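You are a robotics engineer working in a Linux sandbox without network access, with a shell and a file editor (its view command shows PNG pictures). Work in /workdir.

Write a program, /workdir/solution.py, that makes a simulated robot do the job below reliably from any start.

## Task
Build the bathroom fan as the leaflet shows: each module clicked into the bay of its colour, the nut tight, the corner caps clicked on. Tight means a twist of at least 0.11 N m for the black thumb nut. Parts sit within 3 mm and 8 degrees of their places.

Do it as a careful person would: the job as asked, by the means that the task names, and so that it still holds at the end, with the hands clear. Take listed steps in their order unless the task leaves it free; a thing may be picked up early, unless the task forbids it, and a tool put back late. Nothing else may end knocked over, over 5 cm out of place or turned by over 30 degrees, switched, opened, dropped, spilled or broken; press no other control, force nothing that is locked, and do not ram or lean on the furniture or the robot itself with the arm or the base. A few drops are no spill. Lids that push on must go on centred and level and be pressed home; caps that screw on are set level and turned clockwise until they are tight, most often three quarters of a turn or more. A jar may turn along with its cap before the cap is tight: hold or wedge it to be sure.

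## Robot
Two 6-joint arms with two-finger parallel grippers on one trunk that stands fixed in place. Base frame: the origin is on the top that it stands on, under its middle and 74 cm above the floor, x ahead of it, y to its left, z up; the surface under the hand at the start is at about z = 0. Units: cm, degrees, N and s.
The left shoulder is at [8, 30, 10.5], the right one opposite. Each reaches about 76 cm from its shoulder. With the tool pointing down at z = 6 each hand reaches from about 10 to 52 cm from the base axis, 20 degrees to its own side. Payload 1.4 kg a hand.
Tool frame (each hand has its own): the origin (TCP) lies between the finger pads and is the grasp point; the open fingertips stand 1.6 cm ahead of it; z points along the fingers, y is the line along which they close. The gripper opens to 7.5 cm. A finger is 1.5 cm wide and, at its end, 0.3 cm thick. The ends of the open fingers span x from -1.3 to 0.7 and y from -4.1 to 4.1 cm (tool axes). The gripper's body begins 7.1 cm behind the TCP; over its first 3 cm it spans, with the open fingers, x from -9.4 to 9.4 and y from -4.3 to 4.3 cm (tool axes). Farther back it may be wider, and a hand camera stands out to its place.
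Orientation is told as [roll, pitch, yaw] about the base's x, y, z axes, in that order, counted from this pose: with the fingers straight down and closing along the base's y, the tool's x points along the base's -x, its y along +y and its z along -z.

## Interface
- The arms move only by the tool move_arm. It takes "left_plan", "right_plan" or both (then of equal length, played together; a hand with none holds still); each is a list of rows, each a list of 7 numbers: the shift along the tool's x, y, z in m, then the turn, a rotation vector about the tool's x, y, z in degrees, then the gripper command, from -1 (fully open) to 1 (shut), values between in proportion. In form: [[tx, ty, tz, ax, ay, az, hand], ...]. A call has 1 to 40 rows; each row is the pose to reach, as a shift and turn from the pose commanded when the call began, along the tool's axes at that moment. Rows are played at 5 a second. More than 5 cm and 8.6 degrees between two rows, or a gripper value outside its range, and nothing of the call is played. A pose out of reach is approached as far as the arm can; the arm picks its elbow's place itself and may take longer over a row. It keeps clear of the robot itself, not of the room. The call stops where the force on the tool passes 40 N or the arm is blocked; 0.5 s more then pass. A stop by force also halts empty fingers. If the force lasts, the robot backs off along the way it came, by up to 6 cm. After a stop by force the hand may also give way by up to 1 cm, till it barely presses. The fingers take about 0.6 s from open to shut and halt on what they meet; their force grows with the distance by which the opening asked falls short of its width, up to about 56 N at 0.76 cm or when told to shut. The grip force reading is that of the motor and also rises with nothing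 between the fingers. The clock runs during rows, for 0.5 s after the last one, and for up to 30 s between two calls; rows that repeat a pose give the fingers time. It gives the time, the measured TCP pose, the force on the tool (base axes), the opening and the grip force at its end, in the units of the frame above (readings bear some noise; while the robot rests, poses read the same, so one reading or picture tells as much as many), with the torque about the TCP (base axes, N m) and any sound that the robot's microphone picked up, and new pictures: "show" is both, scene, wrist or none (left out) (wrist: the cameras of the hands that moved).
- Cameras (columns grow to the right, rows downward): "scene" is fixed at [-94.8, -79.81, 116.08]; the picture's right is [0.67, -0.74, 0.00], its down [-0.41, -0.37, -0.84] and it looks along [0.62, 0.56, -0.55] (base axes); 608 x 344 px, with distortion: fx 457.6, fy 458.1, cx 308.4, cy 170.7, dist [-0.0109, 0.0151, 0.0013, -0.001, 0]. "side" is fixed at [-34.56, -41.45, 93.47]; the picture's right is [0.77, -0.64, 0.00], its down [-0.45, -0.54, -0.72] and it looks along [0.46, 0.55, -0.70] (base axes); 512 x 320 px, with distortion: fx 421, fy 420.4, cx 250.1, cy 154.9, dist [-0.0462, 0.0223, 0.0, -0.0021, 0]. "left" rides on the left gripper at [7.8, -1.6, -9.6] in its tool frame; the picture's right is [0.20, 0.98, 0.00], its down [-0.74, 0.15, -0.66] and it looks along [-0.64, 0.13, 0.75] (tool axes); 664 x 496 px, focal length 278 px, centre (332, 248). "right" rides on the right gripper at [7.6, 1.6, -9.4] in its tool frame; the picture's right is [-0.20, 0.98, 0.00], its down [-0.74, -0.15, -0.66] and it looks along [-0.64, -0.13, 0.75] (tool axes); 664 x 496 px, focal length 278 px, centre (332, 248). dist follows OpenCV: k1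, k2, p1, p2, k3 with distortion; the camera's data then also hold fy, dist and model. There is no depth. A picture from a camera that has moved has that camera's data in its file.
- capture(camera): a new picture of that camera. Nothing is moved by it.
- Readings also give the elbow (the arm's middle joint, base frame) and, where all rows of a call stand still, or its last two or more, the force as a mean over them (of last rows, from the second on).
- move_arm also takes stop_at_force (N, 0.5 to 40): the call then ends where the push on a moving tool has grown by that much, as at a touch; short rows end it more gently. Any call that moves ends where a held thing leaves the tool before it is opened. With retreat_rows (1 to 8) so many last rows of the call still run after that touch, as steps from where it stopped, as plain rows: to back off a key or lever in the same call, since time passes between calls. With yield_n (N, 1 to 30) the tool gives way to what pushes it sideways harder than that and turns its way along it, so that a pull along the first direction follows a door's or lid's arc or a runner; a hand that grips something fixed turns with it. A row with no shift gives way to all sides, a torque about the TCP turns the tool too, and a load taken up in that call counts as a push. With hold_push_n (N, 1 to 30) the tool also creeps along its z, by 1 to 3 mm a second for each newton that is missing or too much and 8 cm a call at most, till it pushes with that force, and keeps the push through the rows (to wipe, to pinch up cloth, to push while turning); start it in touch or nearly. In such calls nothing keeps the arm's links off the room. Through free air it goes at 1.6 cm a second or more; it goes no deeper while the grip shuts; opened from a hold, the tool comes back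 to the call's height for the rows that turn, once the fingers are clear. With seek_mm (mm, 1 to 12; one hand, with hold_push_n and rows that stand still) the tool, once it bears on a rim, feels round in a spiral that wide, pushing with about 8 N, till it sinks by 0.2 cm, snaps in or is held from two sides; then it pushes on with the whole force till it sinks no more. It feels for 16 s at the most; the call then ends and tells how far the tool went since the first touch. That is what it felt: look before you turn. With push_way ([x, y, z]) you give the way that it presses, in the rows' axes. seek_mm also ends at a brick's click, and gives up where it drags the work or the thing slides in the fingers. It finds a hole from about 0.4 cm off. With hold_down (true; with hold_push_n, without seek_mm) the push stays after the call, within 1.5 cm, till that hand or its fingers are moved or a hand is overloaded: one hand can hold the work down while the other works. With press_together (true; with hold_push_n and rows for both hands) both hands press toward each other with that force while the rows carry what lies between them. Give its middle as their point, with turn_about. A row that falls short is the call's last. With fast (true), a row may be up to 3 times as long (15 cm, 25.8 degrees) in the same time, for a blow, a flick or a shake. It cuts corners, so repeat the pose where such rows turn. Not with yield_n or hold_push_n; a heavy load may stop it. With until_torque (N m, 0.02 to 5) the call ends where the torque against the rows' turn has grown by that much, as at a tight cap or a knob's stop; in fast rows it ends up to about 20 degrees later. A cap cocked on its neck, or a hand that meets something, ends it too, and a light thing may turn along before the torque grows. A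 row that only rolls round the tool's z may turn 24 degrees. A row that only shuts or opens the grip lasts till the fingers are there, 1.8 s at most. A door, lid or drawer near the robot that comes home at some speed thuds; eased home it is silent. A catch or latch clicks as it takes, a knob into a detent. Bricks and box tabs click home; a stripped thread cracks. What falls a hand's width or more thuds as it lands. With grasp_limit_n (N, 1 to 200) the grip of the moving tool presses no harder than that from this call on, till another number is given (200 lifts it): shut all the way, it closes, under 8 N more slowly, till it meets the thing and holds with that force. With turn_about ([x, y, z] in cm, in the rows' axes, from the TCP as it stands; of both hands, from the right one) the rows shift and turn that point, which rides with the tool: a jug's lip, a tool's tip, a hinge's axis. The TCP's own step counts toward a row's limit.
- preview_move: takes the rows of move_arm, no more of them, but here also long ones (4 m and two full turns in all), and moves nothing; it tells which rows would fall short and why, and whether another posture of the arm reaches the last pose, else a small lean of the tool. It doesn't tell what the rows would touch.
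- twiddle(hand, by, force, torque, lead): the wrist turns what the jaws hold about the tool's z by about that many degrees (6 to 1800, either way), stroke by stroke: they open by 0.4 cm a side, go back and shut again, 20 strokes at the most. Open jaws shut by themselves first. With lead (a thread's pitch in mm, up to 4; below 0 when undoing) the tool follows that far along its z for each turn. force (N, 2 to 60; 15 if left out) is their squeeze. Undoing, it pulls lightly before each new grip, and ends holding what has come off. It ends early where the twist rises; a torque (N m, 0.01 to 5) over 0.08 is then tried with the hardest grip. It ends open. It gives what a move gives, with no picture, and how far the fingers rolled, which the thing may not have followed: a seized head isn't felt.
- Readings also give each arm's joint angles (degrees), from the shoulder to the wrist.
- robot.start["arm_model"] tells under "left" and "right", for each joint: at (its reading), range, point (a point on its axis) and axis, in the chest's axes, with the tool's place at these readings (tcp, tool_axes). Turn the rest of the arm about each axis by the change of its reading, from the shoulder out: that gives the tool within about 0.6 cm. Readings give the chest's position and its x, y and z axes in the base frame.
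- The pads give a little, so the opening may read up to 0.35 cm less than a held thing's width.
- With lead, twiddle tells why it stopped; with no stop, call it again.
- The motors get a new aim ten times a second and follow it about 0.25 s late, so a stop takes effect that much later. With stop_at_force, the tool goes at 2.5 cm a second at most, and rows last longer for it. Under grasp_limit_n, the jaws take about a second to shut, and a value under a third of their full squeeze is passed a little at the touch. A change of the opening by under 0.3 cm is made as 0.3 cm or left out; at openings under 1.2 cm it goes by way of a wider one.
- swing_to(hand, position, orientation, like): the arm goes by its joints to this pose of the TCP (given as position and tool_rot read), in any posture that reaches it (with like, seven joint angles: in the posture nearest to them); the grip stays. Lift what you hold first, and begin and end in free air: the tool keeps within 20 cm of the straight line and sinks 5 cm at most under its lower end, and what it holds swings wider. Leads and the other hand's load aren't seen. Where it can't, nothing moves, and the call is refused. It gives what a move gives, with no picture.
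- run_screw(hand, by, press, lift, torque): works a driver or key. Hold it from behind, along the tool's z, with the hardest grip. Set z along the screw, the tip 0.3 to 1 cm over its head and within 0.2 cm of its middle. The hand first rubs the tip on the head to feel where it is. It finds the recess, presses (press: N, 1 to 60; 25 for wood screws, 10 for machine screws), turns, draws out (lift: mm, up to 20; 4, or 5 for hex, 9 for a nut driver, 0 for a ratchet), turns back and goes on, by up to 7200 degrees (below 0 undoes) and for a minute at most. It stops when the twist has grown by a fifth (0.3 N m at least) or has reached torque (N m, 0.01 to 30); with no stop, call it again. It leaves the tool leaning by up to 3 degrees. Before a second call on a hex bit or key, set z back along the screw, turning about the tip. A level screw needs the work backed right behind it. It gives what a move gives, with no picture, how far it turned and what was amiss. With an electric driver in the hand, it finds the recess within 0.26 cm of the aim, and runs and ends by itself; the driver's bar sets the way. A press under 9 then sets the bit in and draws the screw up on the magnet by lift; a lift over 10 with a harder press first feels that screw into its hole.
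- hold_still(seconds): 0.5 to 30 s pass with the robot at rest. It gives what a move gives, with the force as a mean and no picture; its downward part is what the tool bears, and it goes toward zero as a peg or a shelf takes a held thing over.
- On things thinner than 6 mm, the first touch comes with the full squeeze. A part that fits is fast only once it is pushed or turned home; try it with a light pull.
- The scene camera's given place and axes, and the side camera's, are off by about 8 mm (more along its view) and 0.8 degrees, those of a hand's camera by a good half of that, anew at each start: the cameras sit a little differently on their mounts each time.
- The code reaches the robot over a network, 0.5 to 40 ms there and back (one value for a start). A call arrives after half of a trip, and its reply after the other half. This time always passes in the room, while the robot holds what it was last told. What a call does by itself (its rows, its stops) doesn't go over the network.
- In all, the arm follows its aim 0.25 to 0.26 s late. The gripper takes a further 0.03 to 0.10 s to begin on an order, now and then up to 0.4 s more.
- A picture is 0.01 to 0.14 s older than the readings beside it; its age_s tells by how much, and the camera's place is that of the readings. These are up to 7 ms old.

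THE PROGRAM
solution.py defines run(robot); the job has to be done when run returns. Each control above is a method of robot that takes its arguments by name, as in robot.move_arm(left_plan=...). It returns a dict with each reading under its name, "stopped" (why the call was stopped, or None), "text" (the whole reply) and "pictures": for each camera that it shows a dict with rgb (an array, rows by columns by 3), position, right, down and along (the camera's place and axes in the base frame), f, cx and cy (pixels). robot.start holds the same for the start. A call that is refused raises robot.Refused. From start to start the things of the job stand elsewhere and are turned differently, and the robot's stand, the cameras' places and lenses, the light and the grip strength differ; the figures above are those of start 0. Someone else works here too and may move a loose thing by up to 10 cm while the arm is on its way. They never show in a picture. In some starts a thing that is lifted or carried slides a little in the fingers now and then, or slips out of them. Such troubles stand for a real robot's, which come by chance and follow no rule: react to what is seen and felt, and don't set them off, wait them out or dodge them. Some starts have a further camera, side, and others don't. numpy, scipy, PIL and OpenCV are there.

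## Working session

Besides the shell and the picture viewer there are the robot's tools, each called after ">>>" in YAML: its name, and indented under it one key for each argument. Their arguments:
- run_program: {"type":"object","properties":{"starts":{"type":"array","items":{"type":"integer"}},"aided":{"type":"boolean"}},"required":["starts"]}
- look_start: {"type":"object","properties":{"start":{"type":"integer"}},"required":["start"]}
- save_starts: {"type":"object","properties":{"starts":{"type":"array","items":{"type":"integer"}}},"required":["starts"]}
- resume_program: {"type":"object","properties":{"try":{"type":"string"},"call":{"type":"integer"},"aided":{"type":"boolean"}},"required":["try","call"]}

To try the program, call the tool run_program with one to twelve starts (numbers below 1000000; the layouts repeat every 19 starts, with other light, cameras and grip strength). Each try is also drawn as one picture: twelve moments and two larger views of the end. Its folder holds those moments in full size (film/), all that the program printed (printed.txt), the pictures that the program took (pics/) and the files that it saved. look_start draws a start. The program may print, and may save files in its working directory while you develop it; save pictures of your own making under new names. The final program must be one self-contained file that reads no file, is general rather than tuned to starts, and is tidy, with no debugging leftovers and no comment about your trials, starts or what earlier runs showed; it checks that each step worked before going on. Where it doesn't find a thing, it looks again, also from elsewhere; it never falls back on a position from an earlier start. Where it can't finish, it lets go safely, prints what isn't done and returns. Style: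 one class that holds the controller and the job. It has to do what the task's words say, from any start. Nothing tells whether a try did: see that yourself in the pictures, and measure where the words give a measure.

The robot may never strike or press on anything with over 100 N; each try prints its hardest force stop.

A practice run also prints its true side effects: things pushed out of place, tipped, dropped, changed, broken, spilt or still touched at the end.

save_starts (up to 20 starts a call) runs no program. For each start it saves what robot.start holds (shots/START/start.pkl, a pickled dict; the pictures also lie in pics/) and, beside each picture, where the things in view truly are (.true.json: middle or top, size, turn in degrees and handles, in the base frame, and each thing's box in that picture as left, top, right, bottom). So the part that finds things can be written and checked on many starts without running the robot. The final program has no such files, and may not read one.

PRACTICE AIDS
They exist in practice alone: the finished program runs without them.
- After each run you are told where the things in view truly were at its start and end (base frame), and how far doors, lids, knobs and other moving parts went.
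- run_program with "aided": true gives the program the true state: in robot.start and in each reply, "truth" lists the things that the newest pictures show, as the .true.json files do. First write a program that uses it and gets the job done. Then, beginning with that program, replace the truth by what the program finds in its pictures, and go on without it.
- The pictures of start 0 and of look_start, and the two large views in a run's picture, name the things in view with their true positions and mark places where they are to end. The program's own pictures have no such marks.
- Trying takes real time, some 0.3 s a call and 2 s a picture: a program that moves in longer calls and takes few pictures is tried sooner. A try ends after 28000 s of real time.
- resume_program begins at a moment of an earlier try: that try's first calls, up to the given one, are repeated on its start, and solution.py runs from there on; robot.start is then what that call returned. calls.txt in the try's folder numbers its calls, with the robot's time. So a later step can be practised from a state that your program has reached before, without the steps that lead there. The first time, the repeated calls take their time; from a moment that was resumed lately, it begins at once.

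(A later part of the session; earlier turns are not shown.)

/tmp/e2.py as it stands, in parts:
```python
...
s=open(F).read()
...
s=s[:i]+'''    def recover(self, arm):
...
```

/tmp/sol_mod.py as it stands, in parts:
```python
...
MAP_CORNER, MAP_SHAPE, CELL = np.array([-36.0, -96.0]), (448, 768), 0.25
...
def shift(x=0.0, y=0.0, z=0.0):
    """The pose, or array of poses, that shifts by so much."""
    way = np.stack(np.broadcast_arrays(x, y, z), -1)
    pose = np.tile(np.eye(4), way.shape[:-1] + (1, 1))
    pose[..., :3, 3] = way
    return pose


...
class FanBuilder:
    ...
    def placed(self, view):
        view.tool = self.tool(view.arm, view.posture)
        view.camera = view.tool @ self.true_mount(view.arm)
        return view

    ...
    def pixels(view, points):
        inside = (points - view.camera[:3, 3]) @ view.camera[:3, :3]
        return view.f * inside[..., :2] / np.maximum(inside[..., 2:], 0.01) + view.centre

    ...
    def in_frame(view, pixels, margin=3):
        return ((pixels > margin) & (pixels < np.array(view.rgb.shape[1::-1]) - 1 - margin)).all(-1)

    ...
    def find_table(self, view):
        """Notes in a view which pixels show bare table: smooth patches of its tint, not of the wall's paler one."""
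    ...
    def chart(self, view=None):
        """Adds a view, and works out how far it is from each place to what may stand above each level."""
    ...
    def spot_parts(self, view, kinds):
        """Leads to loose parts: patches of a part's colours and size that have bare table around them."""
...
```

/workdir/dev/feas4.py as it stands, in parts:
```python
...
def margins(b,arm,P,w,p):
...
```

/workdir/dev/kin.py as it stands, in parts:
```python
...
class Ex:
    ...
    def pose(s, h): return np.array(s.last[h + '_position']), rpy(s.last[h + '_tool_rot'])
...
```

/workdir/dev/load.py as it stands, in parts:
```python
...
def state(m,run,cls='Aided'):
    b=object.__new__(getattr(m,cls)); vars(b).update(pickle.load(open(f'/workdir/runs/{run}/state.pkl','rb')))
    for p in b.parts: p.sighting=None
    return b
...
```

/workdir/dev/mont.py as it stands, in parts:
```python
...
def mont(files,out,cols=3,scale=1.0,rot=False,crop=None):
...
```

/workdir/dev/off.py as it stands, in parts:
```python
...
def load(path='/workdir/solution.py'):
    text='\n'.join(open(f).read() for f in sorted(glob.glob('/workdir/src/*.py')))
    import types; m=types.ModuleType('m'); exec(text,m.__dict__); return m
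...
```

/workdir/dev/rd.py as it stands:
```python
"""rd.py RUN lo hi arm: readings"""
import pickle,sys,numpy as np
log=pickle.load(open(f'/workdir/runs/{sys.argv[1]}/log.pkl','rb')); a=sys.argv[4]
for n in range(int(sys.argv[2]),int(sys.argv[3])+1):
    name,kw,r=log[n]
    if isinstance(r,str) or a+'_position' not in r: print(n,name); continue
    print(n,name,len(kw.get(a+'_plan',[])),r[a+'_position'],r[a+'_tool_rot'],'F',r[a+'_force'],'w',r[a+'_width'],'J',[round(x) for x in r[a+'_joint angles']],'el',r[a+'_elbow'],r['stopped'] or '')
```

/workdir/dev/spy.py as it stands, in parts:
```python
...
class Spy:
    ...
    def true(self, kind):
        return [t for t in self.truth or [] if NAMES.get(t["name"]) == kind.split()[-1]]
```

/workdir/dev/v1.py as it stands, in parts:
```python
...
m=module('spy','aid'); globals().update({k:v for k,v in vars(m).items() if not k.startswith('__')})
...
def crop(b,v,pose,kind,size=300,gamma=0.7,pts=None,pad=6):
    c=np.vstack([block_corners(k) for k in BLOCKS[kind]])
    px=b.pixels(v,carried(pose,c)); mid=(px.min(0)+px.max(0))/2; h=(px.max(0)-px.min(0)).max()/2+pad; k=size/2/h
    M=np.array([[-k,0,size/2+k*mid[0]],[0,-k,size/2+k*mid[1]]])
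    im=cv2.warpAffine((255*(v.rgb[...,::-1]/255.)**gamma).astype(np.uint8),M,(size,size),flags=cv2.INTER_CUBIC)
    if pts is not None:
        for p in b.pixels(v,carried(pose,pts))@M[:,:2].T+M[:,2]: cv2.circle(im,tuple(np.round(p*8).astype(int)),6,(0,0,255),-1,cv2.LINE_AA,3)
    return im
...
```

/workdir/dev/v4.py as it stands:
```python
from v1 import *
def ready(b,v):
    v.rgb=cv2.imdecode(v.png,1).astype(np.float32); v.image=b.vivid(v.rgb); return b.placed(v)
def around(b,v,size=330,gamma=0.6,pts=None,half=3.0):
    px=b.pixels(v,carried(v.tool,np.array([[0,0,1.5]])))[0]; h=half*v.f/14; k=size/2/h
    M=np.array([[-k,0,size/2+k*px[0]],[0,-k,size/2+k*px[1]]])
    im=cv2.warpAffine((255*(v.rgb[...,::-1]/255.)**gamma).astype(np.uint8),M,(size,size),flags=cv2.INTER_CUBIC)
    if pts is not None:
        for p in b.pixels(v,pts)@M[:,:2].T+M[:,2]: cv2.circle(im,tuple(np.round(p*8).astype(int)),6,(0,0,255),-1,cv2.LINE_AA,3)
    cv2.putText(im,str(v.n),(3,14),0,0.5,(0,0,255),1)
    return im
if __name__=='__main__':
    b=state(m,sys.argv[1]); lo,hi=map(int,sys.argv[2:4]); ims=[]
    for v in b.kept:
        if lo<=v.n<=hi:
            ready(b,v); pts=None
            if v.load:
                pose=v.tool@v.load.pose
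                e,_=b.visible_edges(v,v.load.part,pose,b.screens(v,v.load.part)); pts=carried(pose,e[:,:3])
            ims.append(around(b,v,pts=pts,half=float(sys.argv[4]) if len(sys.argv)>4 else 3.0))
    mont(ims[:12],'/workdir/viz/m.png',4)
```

View /workdir/viz/m.png

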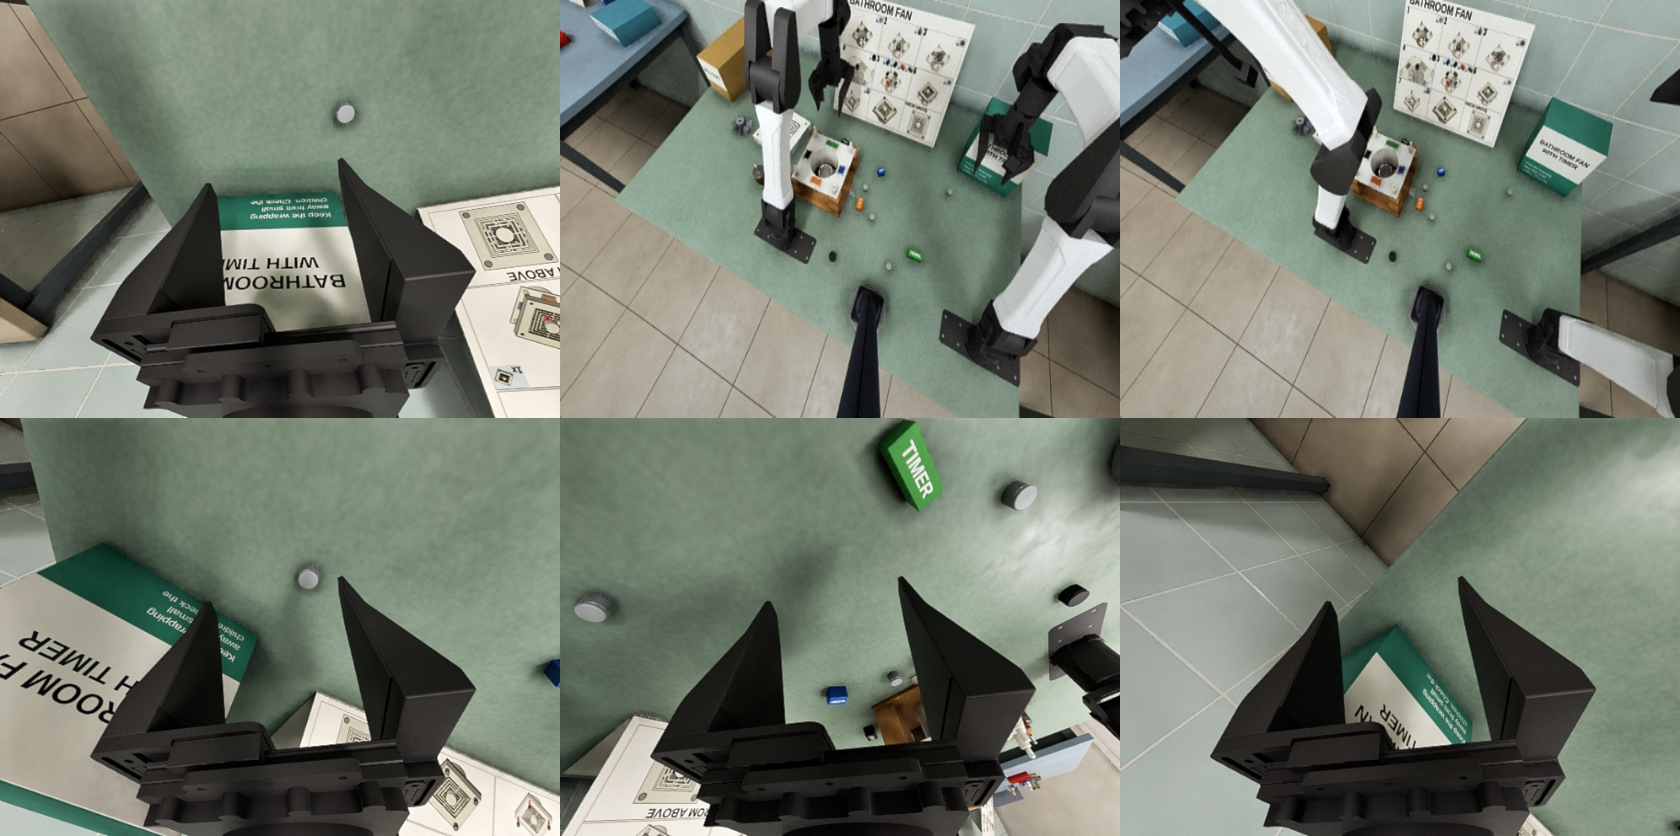

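View /workdir/runs/056_start296/film.png

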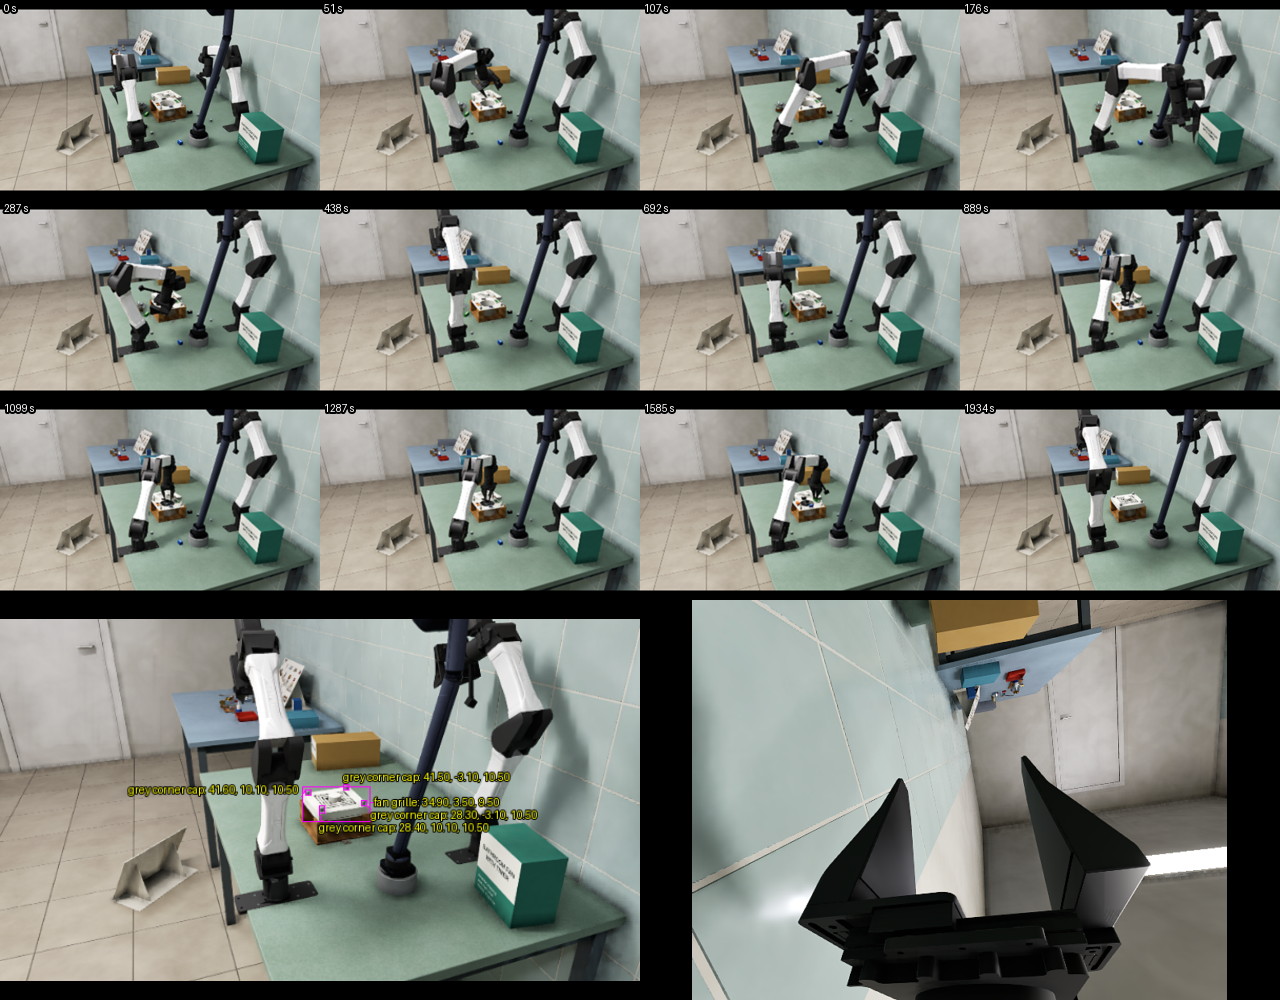

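```bash
cd /workdir; cat > dev/v9.py <<'EOF'
import sys; sys.path.insert(0,'/workdir/dev')
from v4 import *
np.set_printoptions(precision=1,suppress=True,linewidth=200)
def chart_img(b,scale=5):
    im=np.zeros(b.table.shape+(3,),np.uint8)
    im[b.table]=(60,140,60)
    for k,c in ((1,(90,90,90)),(2,(160,160,160)),(3,(255,255,255))):
        im[b.margins[k]<0]=c
    im=cv2.resize(im,None,fx=scale,fy=scale,interpolation=cv2.INTER_NEAREST)
    return im
def dot(im,p,c,scale=5,r=2):
    cv2.circle(im,(int((p[1]-MAP_CORNER[1]+.5)*scale),int((p[0]-MAP_CORNER[0]+.5)*scale)),r,c,-1)
def flip(im): return np.ascontiguousarray(im[::-1,::-1])
if __name__=='__main__':
    b=state(m,sys.argv[1]); allv=b.surveys
    print([(getattr(s,'n',None), s.arm.name[0] if s.arm else 'fix') for s in allv])
    ims=[]
    for upto in map(int,sys.argv[2:]):
        b.surveys=allv[:upto]; b.chart()
        im=chart_img(b,4)
        for x in range(-30,76,10):
            for y in range(-90,96,10): dot(im,(x,y),(0,0,255) if x and y else (255,0,0),4,1)
        ims.append(flip(im))
    while len(ims)%2: ims.append(0*ims[0])
    cv2.imwrite('/workdir/viz/m.png',np.vstack([np.hstack(ims[k:k+2]) for k in range(0,len(ims),2)]))
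EOF
cd dev; python3 v9.py 056_start260 4 12 14 15; grep -n "carton" ../runs/056_start260/*.txt | head; cat load.py
```

```text
[(None, 'fix'), (0, 'l'), (0, 'r'), (None, 'fix'), (10, 'l'), (13, 'l'), (15, 'l'), (18, 'l'), (20, 'l'), (22, 'l'), (24, 'l'), (29, 'r'), (31, 'r'), (35, 'l'), (39, 'r'), (42, 'r'), (47, 'l'), (50, 'l'), (55, 'l'), (61, 'r'), (63, 'r'), (65, 'r'), (69, 'l'), (71, 'l'), (73, 'l'), (75, 'l'), (78, 'l'), (80, 'l'), (83, 'l'), (86, 'l'), (89, 'l'), (91, 'l'), (93, 'l'), (649, 'l'), (651, 'l'), (653, 'l'), (655, 'l'), (658, 'l'), (661, 'l'), (664, 'l')]
import sys,pickle,glob,numpy as np,importlib.util,types
sys.path.insert(0,'/workdir/dev')
def module(*dev):
    text='\n'.join(open(f).read() for f in sorted(glob.glob('/workdir/src/*.py')))
    for f in dev: text+='\n\n'+open(f'/workdir/dev/{f}.py').read()
    open('/tmp/sol_mod.py','w').write(text)
    spec=importlib.util.spec_from_file_location('sol_mod','/tmp/sol_mod.py'); m=importlib.util.module_from_spec(spec); sys.modules['sol_mod']=m; spec.loader.exec_module(m); return m
def state(m,run,cls='Aided'):
    b=object.__new__(getattr(m,cls)); vars(b).update(pickle.load(open(f'/workdir/runs/{run}/state.pkl','rb')))
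    for p in b.parts: p.sighting=None
    return b
def log(run): return pickle.load(open(f'/workdir/runs/{run}/log.pkl','rb'))
```

View /workdir/viz/m.png

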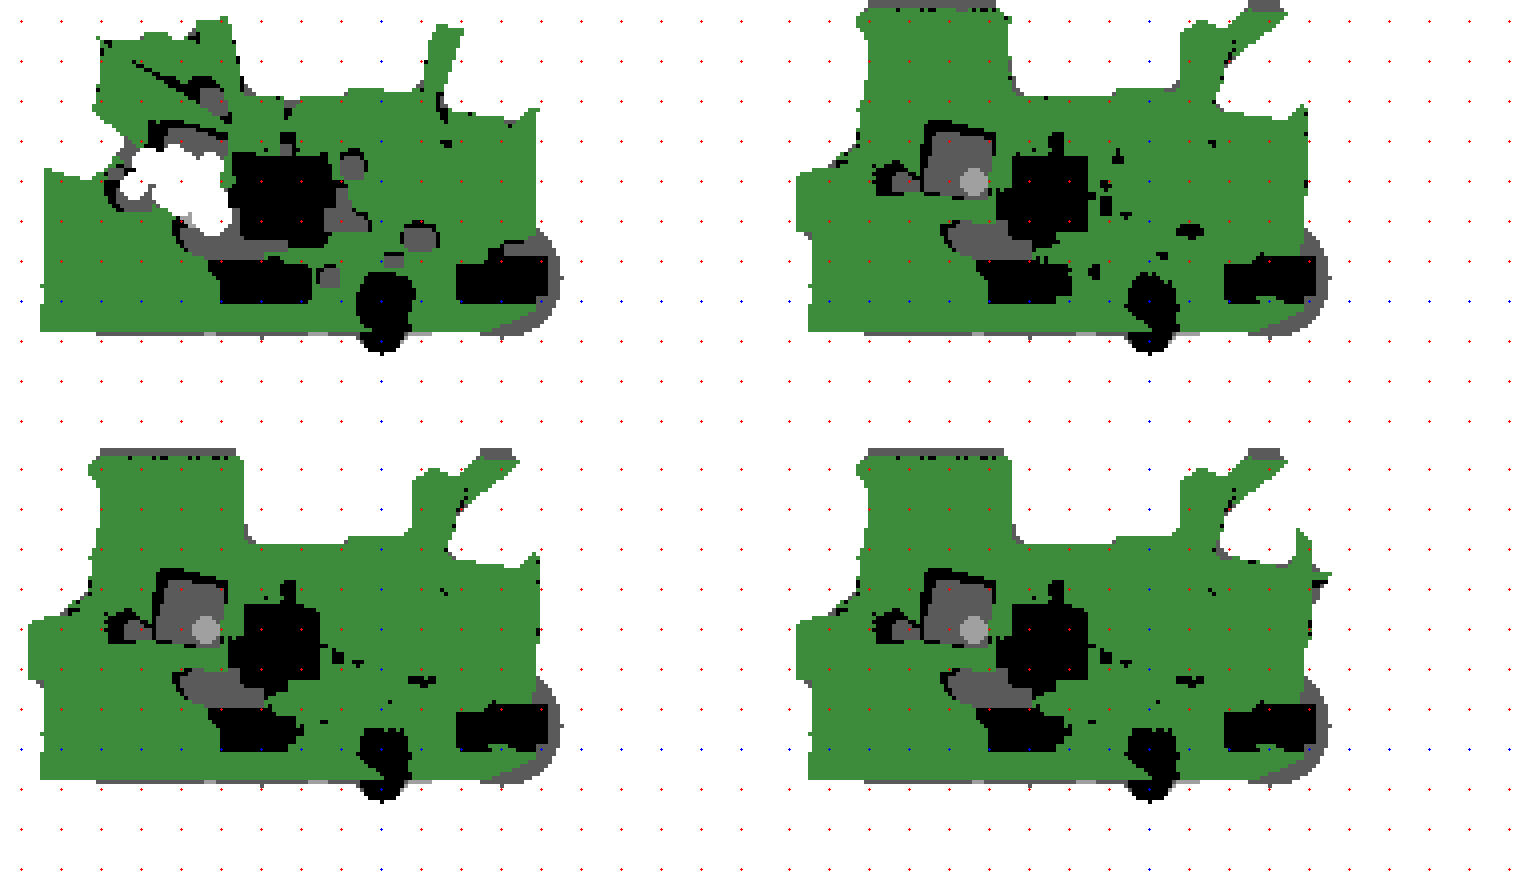

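```bash
cd /workdir; python3 dev/rd.py 056_start296 102 105 right;  python3 dev/rd.py 056_start296 141 144 right; python3 dev/rd.py 056_start296 229 232 right; sed -n 440,450p runs/056_start296/dev.txt | cut -c1-200; grep -n "black" runs/056_start296/dev.txt | grep -v survey | cut -c1-170 | head -70; cd dev;  python3 v9.py 056_start296 10 36 60 90 | cut -c1-100
```

```text
102 preview_move
103 move_arm 13 [50.6, -36.96, 28.7] [15.6, -40.2, -54.1] F [2.7, 0.3, 2.4] w 7.5 J [-6, 21, 0, 48, 71, 106, 36] el [17.49, -31.21, 35.1] stopped in row 11 (right hand): the force on the tool passed its limit at 40 N (the readings are from after the stop); the commanded pose is now the measured one
104 swing_to 0 [50.6, -36.88, 28.67] [15.7, -40.1, -54.0] F [2.4, 1.0, 2.2] w 7.5 J [-6, 21, 0, 48, 71, 106, 36] el [17.49, -31.21, 35.1] 
105 preview_move
141 preview_move
142 move_arm 11 [29.67, -35.81, 22.15] [9.7, -17.0, -73.8] F [1.5, 0.8, 2.3] w 7.5 J [-16, -13, 0, 93, 82, 99, 55] el [2.39, -28.99, 36.31] stopped in row 4 (right hand): the force on the tool passed its limit at 40 N (the readings are from after the stop); the commanded pose is now the measured one
143 swing_to 0 [29.79, -35.74, 22.19] [9.9, -17.1, -73.7] F [0.5, -1.1, 1.5] w 7.5 J [-16, -13, 0, 93, 82, 99, 55] el [2.39, -28.99, 36.31] 
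144 preview_move
229 preview_move
230 move_arm 15 [56.58, -37.75, 20.63] [2.4, -39.9, -25.9] F [4.8, 0.1, 2.3] w 7.5 J [-7, 32, 0, 52, 58, 100, 15] el [21.7, -31.89, 32.99] stopped in row 12 (right hand): the force on the tool passed its limit at 40 N (the readings are from after the stop); the commanded pose is now the measured one
231 swing_to 0 [56.58, -37.7, 20.58] [2.5, -39.8, -25.9] F [2.2, -0.2, 2.2] w 7.5 J [-7, 32, 0, 52, 58, 100, 15] el [21.73, -31.79, 33.0] 
232 preview_move
#95 black q0.27 n12 off -0.48 -0.04 0.10 -0.0 -0.0 -15.5
#95 black in shadow q0.40 n21 off -1.75 0.38 0.27 -0.0 -0.0 4.5
#95 black in shadow q0.43 n23 off -1.66 0.28 0.25 -0.0 -0.0 -2.6
#95 black in shadow q0.28 n14 off -0.84 -1.35 0.53 0.0 0.0 4.6
#95 black in shadow q0.32 n15 off -2.73 -0.30 0.57 -0.0 -0.0 -3.6
#95 black in shadow q0.21 n10 off -1.86 -0.27 0.43 -0.0 -0.0 -0.1
#95 black in shadow q0.47 n7 off -1.42 -1.43 0.63 0.0 -0.0 4.4
#99 survey left [-12.  27.  52.  71.  25.  40.] cam [43. 18. 25.] miss ['black']
  #103 move_arm: stopped in row 11 (right hand): the force on the tool passed its limit at 40 N (the readings are from after the stop); the commanded pose is now the measured one
Setback: the arm was stopped on its way
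#110 housing q0.64 n182 off 0.40 0.11 0.71 0.5 -0.8 1.3
31:#13 black q0.37 n19 off -0.57 2.70 -0.30 -0.0 -0.0 -1.3
32:#13 black q0.08 n4 off -0.73 -0.06 0.00 0.0 -0.0 2.2
33:#13 black q0.04 n2 off 0.06 0.10 -0.01 -0.0 0.0 0.2
34:#13 black q0.12 n6 off 0.15 0.50 -0.05 -0.0 0.0 1.5
35:#13 black q0.16 n8 off -0.24 0.41 -0.05 -0.0 0.0 1.4
36:#13 black q0.33 n17 off -0.67 2.74 -0.27 -0.0 0.0 12.0
37:#13 black in shadow q0.27 n18 off -0.39 1.60 -0.17 -0.0 0.0 -5.1
38:#13 black in shadow q0.26 n15 off 0.18 1.66 -0.21 -0.0 -0.0 0.4
39:#13 black in shadow q0.20 n13 off 0.18 1.91 -0.20 -0.0 0.0 10.0
40:#13 black in shadow q0.22 n13 off 0.23 2.11 -0.22 -0.0 -0.0 2.5
41:#13 black in shadow q0.26 n17 off -0.78 1.59 -0.17 -0.0 0.0 18.2
42:#13 black in shadow q0.26 n17 off -0.45 1.59 -0.17 -0.0 0.0 17.0
69:#18 black q0.70 n23 off -1.14 0.13 -0.05 0.0 -0.0 0.1
70:#18 black q0.55 n28 off 1.86 1.02 0.05 0.0 0.0 -27.1
71:#18 black q0.72 n23 off -1.66 -0.06 -0.08 0.0 -0.0 31.1
72:#18 black q0.77 n24 off -1.67 -0.07 -0.07 0.0 -0.0 3.4
73:#18 black q0.81 n25 off -1.67 -0.08 -0.06 0.0 -0.0 -23.1
74:#18 black q0.72 n23 off -1.14 0.13 -0.05 -0.0 -0.0 28.4
75:#18 black in shadow q0.60 n28 off -1.12 0.43 -0.06 -0.0 -0.0 -0.5
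76:#18 black in shadow q0.44 n17 off -1.11 0.40 -0.04 -0.0 -0.0 5.4
77:#18 black in shadow q0.80 n33 off -1.65 -0.05 -0.09 0.0 -0.0 29.3
78:#18 black in shadow q0.82 n33 off -1.66 -0.06 -0.08 0.0 -0.0 0.9
79:#18 black in shadow q0.85 n34 off -1.67 -0.06 -0.07 0.0 0.0 -26.6
80:#18 black in shadow q0.57 n21 off -1.62 0.54 -0.05 0.0 0.0 -44.0
90:#22 black q0.43 n22 off -0.17 -0.78 -0.01 -0.0 0.0 -14.1
91:#22 black q0.43 n22 off 0.03 -0.64 -0.05 0.0 -0.0 -22.7
92:#22 black q0.39 n20 off 0.33 -0.37 -0.05 0.0 0.0 -3.6
93:#22 black q0.37 n19 off -0.65 -0.22 -0.03 0.0 0.0 12.0
94:#22 black q0.41 n21 off -0.65 -0.26 -0.02 -0.0 0.0 -15.1
95:#22 black q0.45 n23 off -0.22 -0.76 -0.01 0.0 0.0 10.9
96:#22 black in shadow q0.39 n26 off -0.41 -0.54 -0.04 -0.0 0.1 -34.1
97:#22 black in shadow q0.39 n26 off 0.03 -0.63 -0.05 -0.0 -0.0 -22.7
98:#22 black in shadow q0.28 n17 off 0.13 -0.58 0.02 0.0 0.0 -10.6
99:#22 black in shadow q0.36 n24 off -0.70 -0.34 0.01 -0.0 -0.0 17.5
100:#22 black in shadow q0.36 n24 off -0.47 -0.48 -0.05 -0.0 0.1 0.2
101:#22 black in shadow q0.33 n22 off -0.20 -0.76 0.01 -0.0 0.0 16.7
131:#22 black q0.77 n20 off -1.16 -2.28 -0.16 -0.0 -0.0 21.8
132:#22 black q0.57 n29 off -1.60 0.52 -0.28 -0.0 -0.0 29.8
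133:#22 black q0.96 n24 off -1.19 -2.37 -0.22 0.0 -0.0 -3.7
134:#22 black q0.47 n24 off -2.06 2.62 -0.23 -0.0 0.0 8.2
135:#22 black q0.39 n20 off -1.31 2.14 -0.16 -0.0 0.0 14.4
136:#22 black q0.59 n30 off -1.80 1.19 -0.26 -0.0 0.0 12.5
137:#22 black in shadow q0.59 n39 off -1.69 1.10 -0.31 0.0 0.0 -6.6
138:#22 black in shadow q0.51 n23 off -0.81 -1.56 -0.22 0.0 0.0 -33.7
139:#22 black in shadow q0.52 n34 off -1.41 0.17 -0.17 0.0 0.0 -5.5
140:#22 black in shadow q0.72 n23 off -1.13 -2.16 -0.25 0.0 0.0 -10.3
141:#22 black in shadow q0.47 n31 off -1.68 1.14 -0.27 -0.0 0.0 37.9
142:#22 black in shadow q0.56 n37 off -1.64 1.11 -0.35 -0.0 0.0 17.1
145:#24 black q0.27 n9 off 0.08 -0.36 0.00 0.0 0.0 21.8
146:#24 black q0.27 n8 off 0.05 -0.35 -0.00 -0.0 -0.0 -8.5
147:#24 black q0.16 n6 off 0.36 -0.39 -0.01 -0.0 -0.0 -13.2
148:#24 black q0.19 n6 off -0.76 0.16 0.02 0.0 0.0 12.0
149:#24 black q0.03 n1 off 0.21 -0.96 0.01 0.0 -0.0 -2.0
150:#24 black q0.05 n2 off 0.41 -0.15 -0.01 0.0 0.0 6.7
151:#24 black in shadow q0.30 n13 off -0.17 -0.05 0.01 0.0 0.0 11.3
152:#24 black in shadow q0.34 n11 off -1.74 1.56 0.03 0.0 0.0 28.1
153:#24 black in shadow q0.23 n9 off 0.02 -0.56 0.00 -0.0 -0.0 -28.8
154:#24 black in shadow q0.25 n5 off -2.69 2.17 0.06 0.0 -0.0 4.0
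155:#24 black in shadow q0.24 n8 off -0.32 -0.69 0.01 -0.0 -0.0 -15.7
156:#24 black in shadow q0.24 n9 off 0.13 0.04 -0.00 0.0 0.0 36.2
164:#24 black q0.33 n17 off -0.61 -0.18 0.02 0.0 -0.0 -3.4
165:#24 black q0.35 n18 off -0.43 -0.17 0.01 -0.0 0.0 -26.0
166:#24 black q0.35 n18 off -0.91 0.45 -0.01 0.0 -0.0 25.0
167:#24 black q0.41 n21 off -0.95 0.17 0.01 -0.0 -0.0 26.2
168:#24 black q0.35 n18 off -0.84 -0.06 0.00 -0.0 -0.0 29.9
169:#24 black q0.39 n20 off -0.60 -0.19 0.02 -0.0 -0.1 18.4
170:#24 black in shadow q0.37 n21 off -0.62 -0.15 0.01 -0.0 -0.0 -3.3
171:#24 black in shadow q0.44 n25 off -0.64 0.30 0.00 -0.0 0.0 -33.3
172:#24 black in shadow q0.31 n19 off -0.92 0.44 -0.00 0.0 -0.0 26.7
173:#24 black in shadow q0.37 n22 off -0.98 0.30 0.00 0.0 -0.0 11.7
[(None, 'fix'), (None, 'fix'), (0, 'l'), (0, 'r'), (None, 'fix'), (None, 'fix'), (11, 'l'), (13, 'l'
```

View /workdir/viz/m.png

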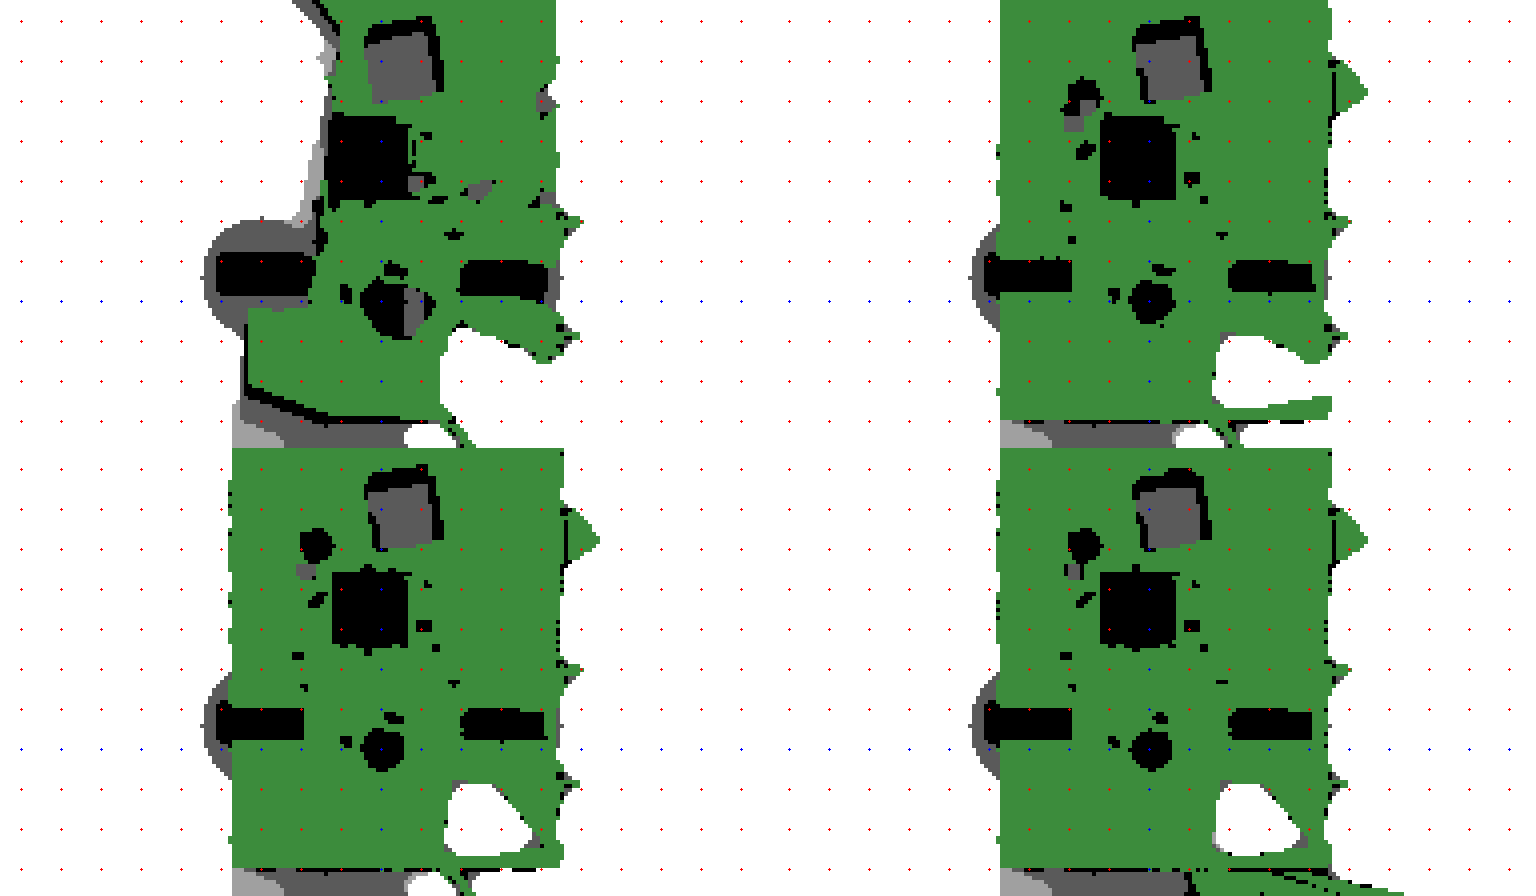

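```bash
cd /workdir; grep -n "black" runs/056_start296/dev.txt | grep -v survey | awk '{q=$0; sub(/.* q/,"",q); if (q+0>0.72) print}' | cut -c1-120 | awk '{split($1,a,"#"); if (a[2]!=last || q>1) print; last=a[2]}' | head -30; sed -n 759,790p runs/056_start296/dev.txt | cut -c1-150 | tail -12; cat dev/spy.py | head -70; python3 - <<'EOF'
import json,glob
for f in sorted(glob.glob('/workdir/shots/11/pics/*.true.json')+glob.glob('/workdir/shots/11/*.true.json'))[:4]:
    d=json.load(open(f)); 
    for t in (d if isinstance(d,list) else d.get('things',d)):
        if 'black' in str(t)[:80]: print(f[-22:],str(t)[:160])
EOF
```

```text
72:#18 black q0.77 n24 off -1.67 -0.07 -0.07 0.0 -0.0 3.4
131:#22 black q0.77 n20 off -1.16 -2.28 -0.16 -0.0 -0.0 21.8
304:#55 black in shadow q0.83 n20 off -1.08 0.35 0.01 -0.0 -0.1 -13.3
396:#82 black q0.81 n21 off -0.47 0.30 -2.44 -0.6 -0.0 40.5
454:#110 black q0.75 n18 off -0.64 -0.73 -0.65 0.2 1.7 28.6
473:#112 black in shadow q0.76 n13 off -1.81 -0.98 -0.21 -0.0 -0.0 -25.7
667:#189 black q0.84 n43 off 1.70 -0.95 0.01 -0.0 -0.1 -17.8
787:#247 black q0.90 n37 off -0.27 -0.27 -0.08 0.0 0.0 8.3
1136:#650 black q0.90 n47 off 0.47 -0.16 -0.08 -0.0 0.0 -2.8
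1138:#647 ===== pick black right cost 7.0 tilt 25 w 4.5 t=1437 [ 30.48 -10.01] -> [41.27  3.49  7.4 ]
1139:#653 black q0.92 n47 off -0.01 0.07 -0.10 0.0 0.1 1.6
1142:#654 black q0.90 n46 off -0.02 0.01 -0.10 0.1 0.1 0.6
1145:#656 black q0.89 n34 off 0.02 0.04 -0.02 0.3 0.5 -0.1
1147:#658 black q0.84 n71 off 0.00 -0.00 0.01 0.0 0.0 -0.0
1149:#660   bear black h0.15 F2 c0.0 -> Fz 2 at [-0.09 -0.25  0.32] None
1151:#662 black q0.77 n66 off -0.02 -0.01 -0.02 -0.0 0.0 0.1
1155:#663 black q0.76 n65 off -0.09 0.06 -0.02 0.9 3.7 -0.2
1157:#664   bear black h0.15 F2 c0.0 -> Fz 5 at [-0.06 -0.09  0.14] None
1158:#665   bear black h0.00 F3 c0.0 -> Fz 5 at [-0.08 -0.06  0.1 ] None
#243 black q0.37 n19 off 0.41 0.72 0.01 -0.0 0.0 -12.9
#243 black in shadow q0.35 n23 off 0.60 -0.45 0.01 0.0 0.0 35.7
#243 black in shadow q0.37 n21 off 0.90 -0.56 0.03 -0.0 0.0 16.0
#243 black in shadow q0.36 n24 off 0.21 -0.17 -0.02 -0.0 0.0 30.9
#243 black in shadow q0.42 n28 off 1.43 -0.14 -0.02 -0.1 0.0 -3.4
#243 black in shadow q0.38 n23 off 1.58 -0.47 0.02 -0.0 0.0 15.6
#243 black in shadow q0.27 n16 off -1.99 -0.96 -0.02 0.0 -0.0 -11.8
#247 survey right [ 67.   3. 110.  59.  17.  -3.] cam [ 10. -12.  18.] miss ['black']
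#247 black q0.90 n37 off -0.27 -0.27 -0.08 0.0 0.0 8.3
#247 black q0.88 n37 off -0.27 -0.26 -0.08 0.0 0.0 -21.5
#247 black q0.00 not in view
#247 black q0.47 n7 off 0.31 -2.18 0.00 0.0 -0.0 -5.8
import pickle, time, traceback
np.set_printoptions(precision=2, suppress=True, linewidth=220)
NAMES = {'fan motor': 'motor', 'grey impeller': 'impeller', 'fan grille': 'grille', 'green timer module': 'green',
         'orange terminal block': 'orange', 'black capacitor': 'black', 'blue damp sensor': 'blue',
         'black thumb nut': 'nut', 'grey corner cap': 'cap', 'fan housing': 'housing'}


class Spy:
    def __init__(self, robot):
        self.robot, self.start, self.Refused, self.n = robot, robot.start, robot.Refused, 0
        self.log = [('start', {}, self.strip(robot.start))]
        self.truth, self.clock = robot.start.get('truth'), 0
        self.housing0 = (self.true('housing') or [None])[0]

    @staticmethod
    def strip(reply):
        out = dict(reply)
        out['pictures'] = {k: {a: b for a, b in p.items() if a != 'rgb'} for k, p in (reply.get('pictures') or {}).items()}
        return out

    def __getattr__(self, name):
        def call(**kw):
            self.n += 1
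            try:
                reply = getattr(self.robot, name)(**kw)
            except self.Refused as e:
                self.log.append((name, kw, str(e)))
                print('  #%d REFUSED %s %s' % (self.n, name, str(e)[:200]))
                raise
            self.log.append((name, kw, self.strip(reply)))
            self.clock = reply.get('clock', self.clock)
            if reply.get('truth'):
                self.truth = reply['truth']
                self.housing0 = self.housing0 or (self.true('housing') or [None])[0]
            extra = [l for l in reply['text'].splitlines() if not l.startswith(('clock', 'left_', 'right_', 'chest', 'picture', 'head pan', 'stops so far', 'left joints allow', 'right joints allow'))]
            if name not in ('capture', 'preview_move') and any(l.strip() for l in extra) and self.chatty(extra):
                print('  #%d %s: %s' % (self.n, name, ' | '.join(extra)[:400]))
            return reply
        return call

    def chatty(self, extra):
        return True

    def save(self):
        pickle.dump(self.log, open('log.pkl', 'wb'))

    def true(self, kind):
        return [t for t in self.truth or [] if NAMES.get(t["name"]) == kind.split()[-1]]
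ics/000_left.true.json {'name': 'black capacitor', 'centre': [30.8, -10.1, 0.9], 'size': [1.8, 2.9, 1.7], 'yaw': 7.0, 'tilt': 0, 'foot_top_z': [0.0, 1.7]}
ics/000_left.true.json {'name': 'black thumb nut', 'centre': [23.6, 21.2, 0.7], 'size': [2.2, 2.2, 1.4], 'yaw': 52.0, 'tilt': 0, 'foot_top_z': [0.0, 1.4]}
cs/000_right.true.json {'name': 'black capacitor', 'centre': [30.8, -10.1, 0.9], 'size': [1.8, 2.9, 1.7], 'yaw': 7.0, 'tilt': 0, 'foot_top_z': [0.0, 1.7]}
cs/000_right.true.json {'name': 'black thumb nut', 'centre': [23.6, 21.2, 0.7], 'size': [2.2, 2.2, 1.4], 'yaw': 52.0, 'tilt': 0, 'foot_top_z': [0.0, 1.4]}
cs/000_scene.true.json {'name': 'black capacitor', 'centre': [30.8, -10.1, 0.9], 'size': [1.8, 2.9, 1.7], 'yaw': 7.0, 'tilt': 0, 'foot_top_z': [0.0, 1.7], 'box': [350, 150, 360, 159]}
cs/000_scene.true.json {'name': 'black thumb nut', 'centre': [23.6, 21.2, 0.7], 'size': [2.2, 2.2, 1.4], 'yaw': 52.0, 'tilt': 0, 'foot_top_z': [0.0, 1.4], 'box': [281, 195, 287, 203]}
ics/000_side.true.json {'name': 'black capacitor', 'centre': [30.8, -10.1, 0.9], 'size': [1.8, 2.9, 1.7], 'yaw': 7.0, 'tilt': 0, 'foot_top_z': [0.0, 1.7], 'box': [259, 170, 264, 174]}
ics/000_side.true.json {'name': 'black thumb nut', 'centre': [23.6, 21.2, 0.7], 'size': [2.2, 2.2, 1.4], 'yaw': 52.0, 'tilt': 0, 'foot_top_z': [0.0, 1.4]}
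```

```bash
cd /workdir/dev; cat > /tmp/t5.py <<'EOF'
import sys; sys.path.insert(0,'/workdir/dev')
from v4 import *
np.set_printoptions(precision=2,suppress=True,linewidth=200)
b=state(m,'056_start296'); ims=[]
P=np.array([[30.5,-10.0,0.9]])
for p in b.parts: p.pose=None; p.fitted=False
S={getattr(s,'n',None):s for s in b.surveys}
for v in b.kept:
    if v.n>250: break
    b.placed(v)
    px=b.pixels(v,P); d=np.linalg.norm(v.camera[:3,3]-P[0])
    if b.in_frame(v,px).all() and d<45:
        ready(b,v); b.find_table(v)
        if not v.clear[int(px[0,1]),int(px[0,0])]: continue
        leads=[l for l in b.spot_parts(v,['black']) if np.linalg.norm(l.pose[:2,3]-P[0,:2])<3]
        im=crop(b,v,shift(30.5,-10,0),'black',size=250,pad=25)
        txt='%d d%.0f %s'%(v.n,d,['%.2f'%l.score for l in leads])
        cv2.putText(im,txt,(3,14),0,0.5,(0,0,255),1); ims.append(im)
print(len(ims)); mont(ims[:18],'/workdir/viz/m.png',6)
EOF
python3 /tmp/t5.py 2>&1 | tail -5
```

```text
       ~~~~~~~~~~^^^^^^
  File "/tmp/sol_mod.py", line 659, in in_frame
    return ((pixels > margin) & (pixels < np.array(view.rgb.shape[1::-1]) - 1 - margin)).all(-1)
                                                   ^^^^^^^^^^^^^^
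AttributeError: 'NoneType' object has no attribute 'shape'
```

View /workdir/viz/m.png

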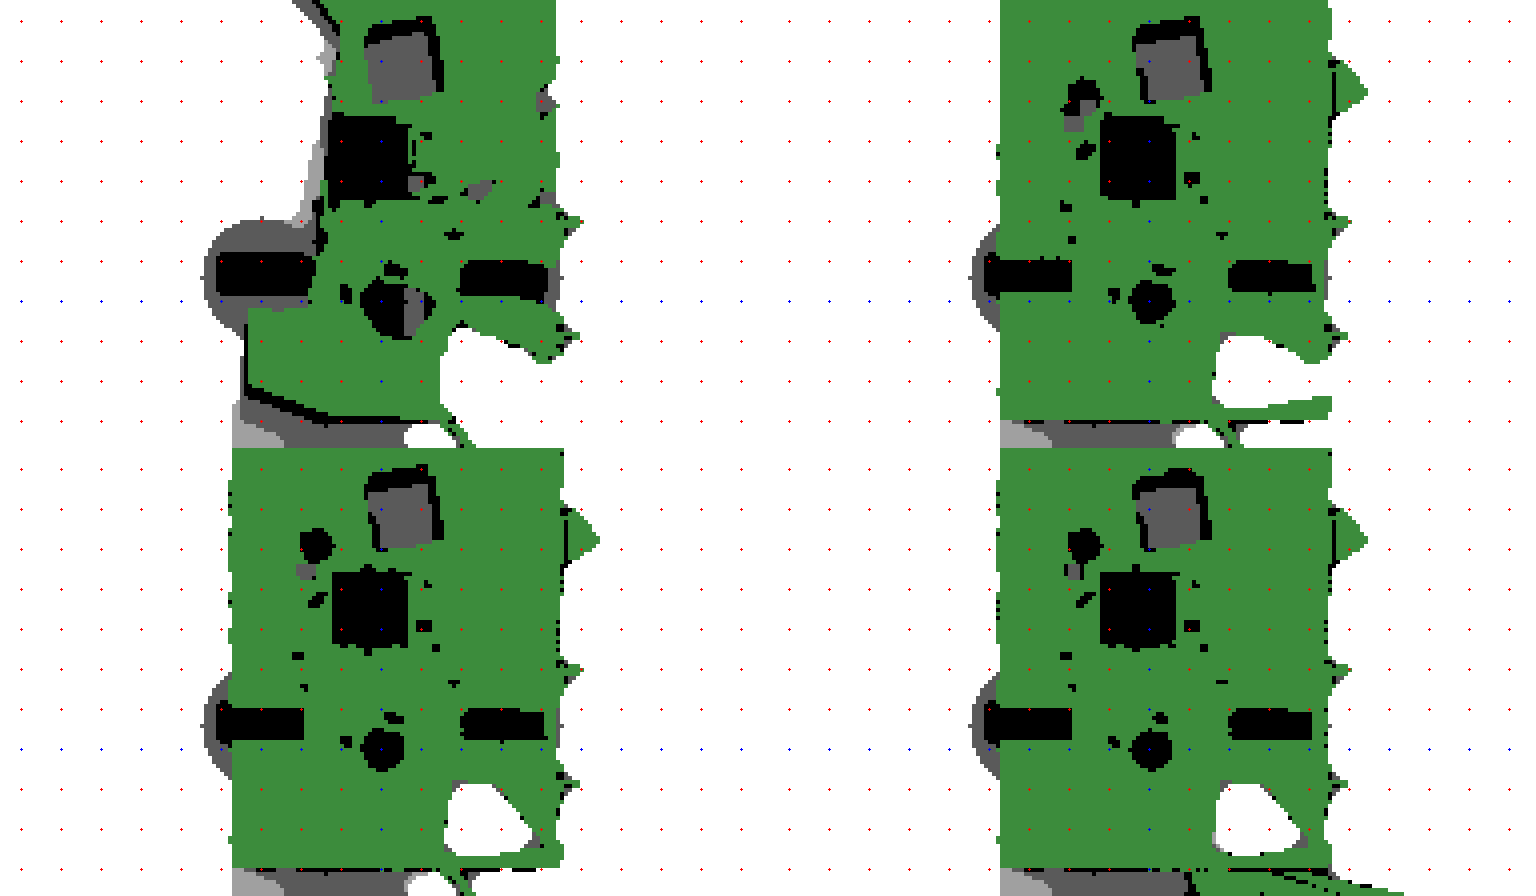

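```bash
cd /workdir/dev; sed -i 's/^    b.placed(v)$/    ready(b,v)/' /tmp/t5.py; python3 /tmp/t5.py 2>&1 | tail -5
```

```text
10
```

View /workdir/viz/m.png

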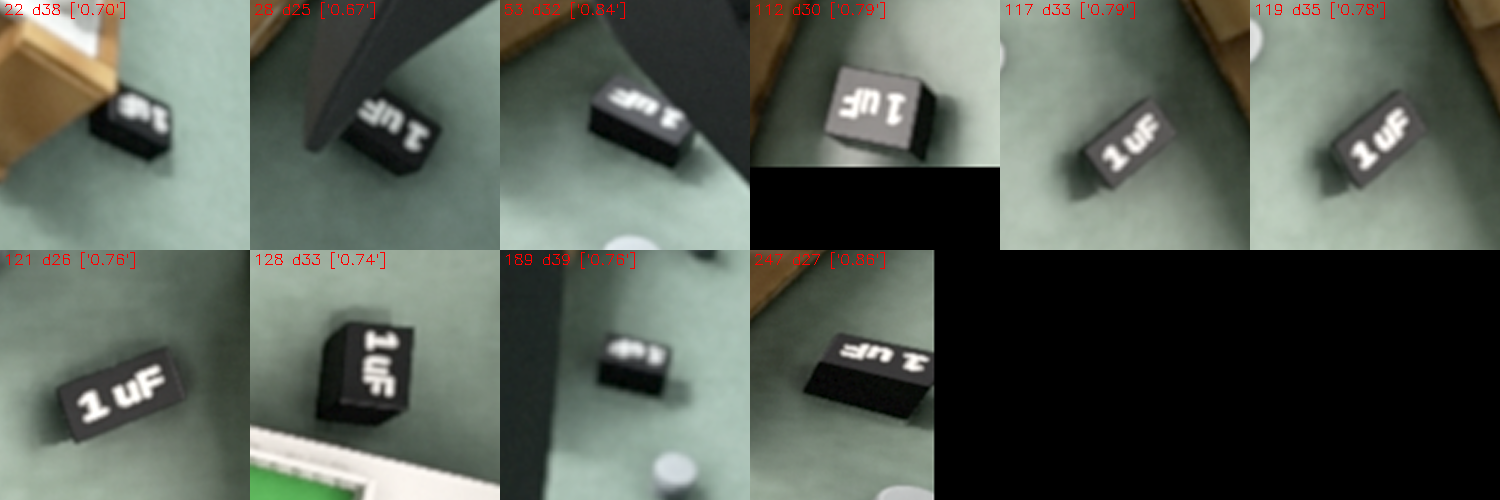

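```bash
cd /workdir; grep -n "found\|placed\|FOUND\|lose\|lost" runs/056_start296/dev.txt | cut -c1-170 | head -40; grep -n "^#117 \|^#119 \|^#121 \|^#128 " runs/056_start296/dev.txt | cut -c1-150 | head -50; grep -n "def place_part" -A8 dev/*.py | head -30
```

```text
480:#117 housing q0.65 n214 off 0.32 -0.31 0.14 -0.1 0.3 -0.4
481:#117 survey right [ 65. -18. 107.  65. -22.  91.] cam [ 28. -16.  33.] miss ['black']
482:#119 housing q0.69 n244 off 0.11 -0.15 0.09 -0.1 0.2 0.1
483:#119 survey right [ 68. -12.  93.  81. -15.  92.] cam [ 27. -14.  36.] miss ['black']
484:#121 housing q0.76 n265 off 0.19 -0.13 0.05 0.1 0.3 -0.3
485:#121 survey right [ 67. -10. 120.  35. -22. 106.] cam [31. -9. 27.] miss ['black']
490:#128 housing q0.90 n270 off -0.02 0.17 -0.05 -0.1 -0.1 -0.1
491:#128 survey right [ 28.  41.  51.  69.  24. -85.] cam [41.  5. 28.] miss ['black']
dev/aid.py:53:    def place_part(self, part, fit):
dev/aid.py-54-        new = part.pose is None
dev/aid.py-55-        super().place_part(part, fit)
dev/aid.py-56-        t = self.robot.true(part.kind)
dev/aid.py-57-        if new and t and self.robot.housing0:
dev/aid.py-58-            h = self.robot.housing0
dev/aid.py-59-            p = shift(*h['centre'][:2]) @ turn('z', h['yaw']) @ np.linalg.inv(self.housing.pose) @ part.pose
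dev/aid.py-60-            t = min(t, key=lambda t: np.linalg.norm(p[:2, 3] - t['centre'][:2]))
dev/aid.py-61-            fold = 360 / max(1, KINDS[part.kind].folds)
```

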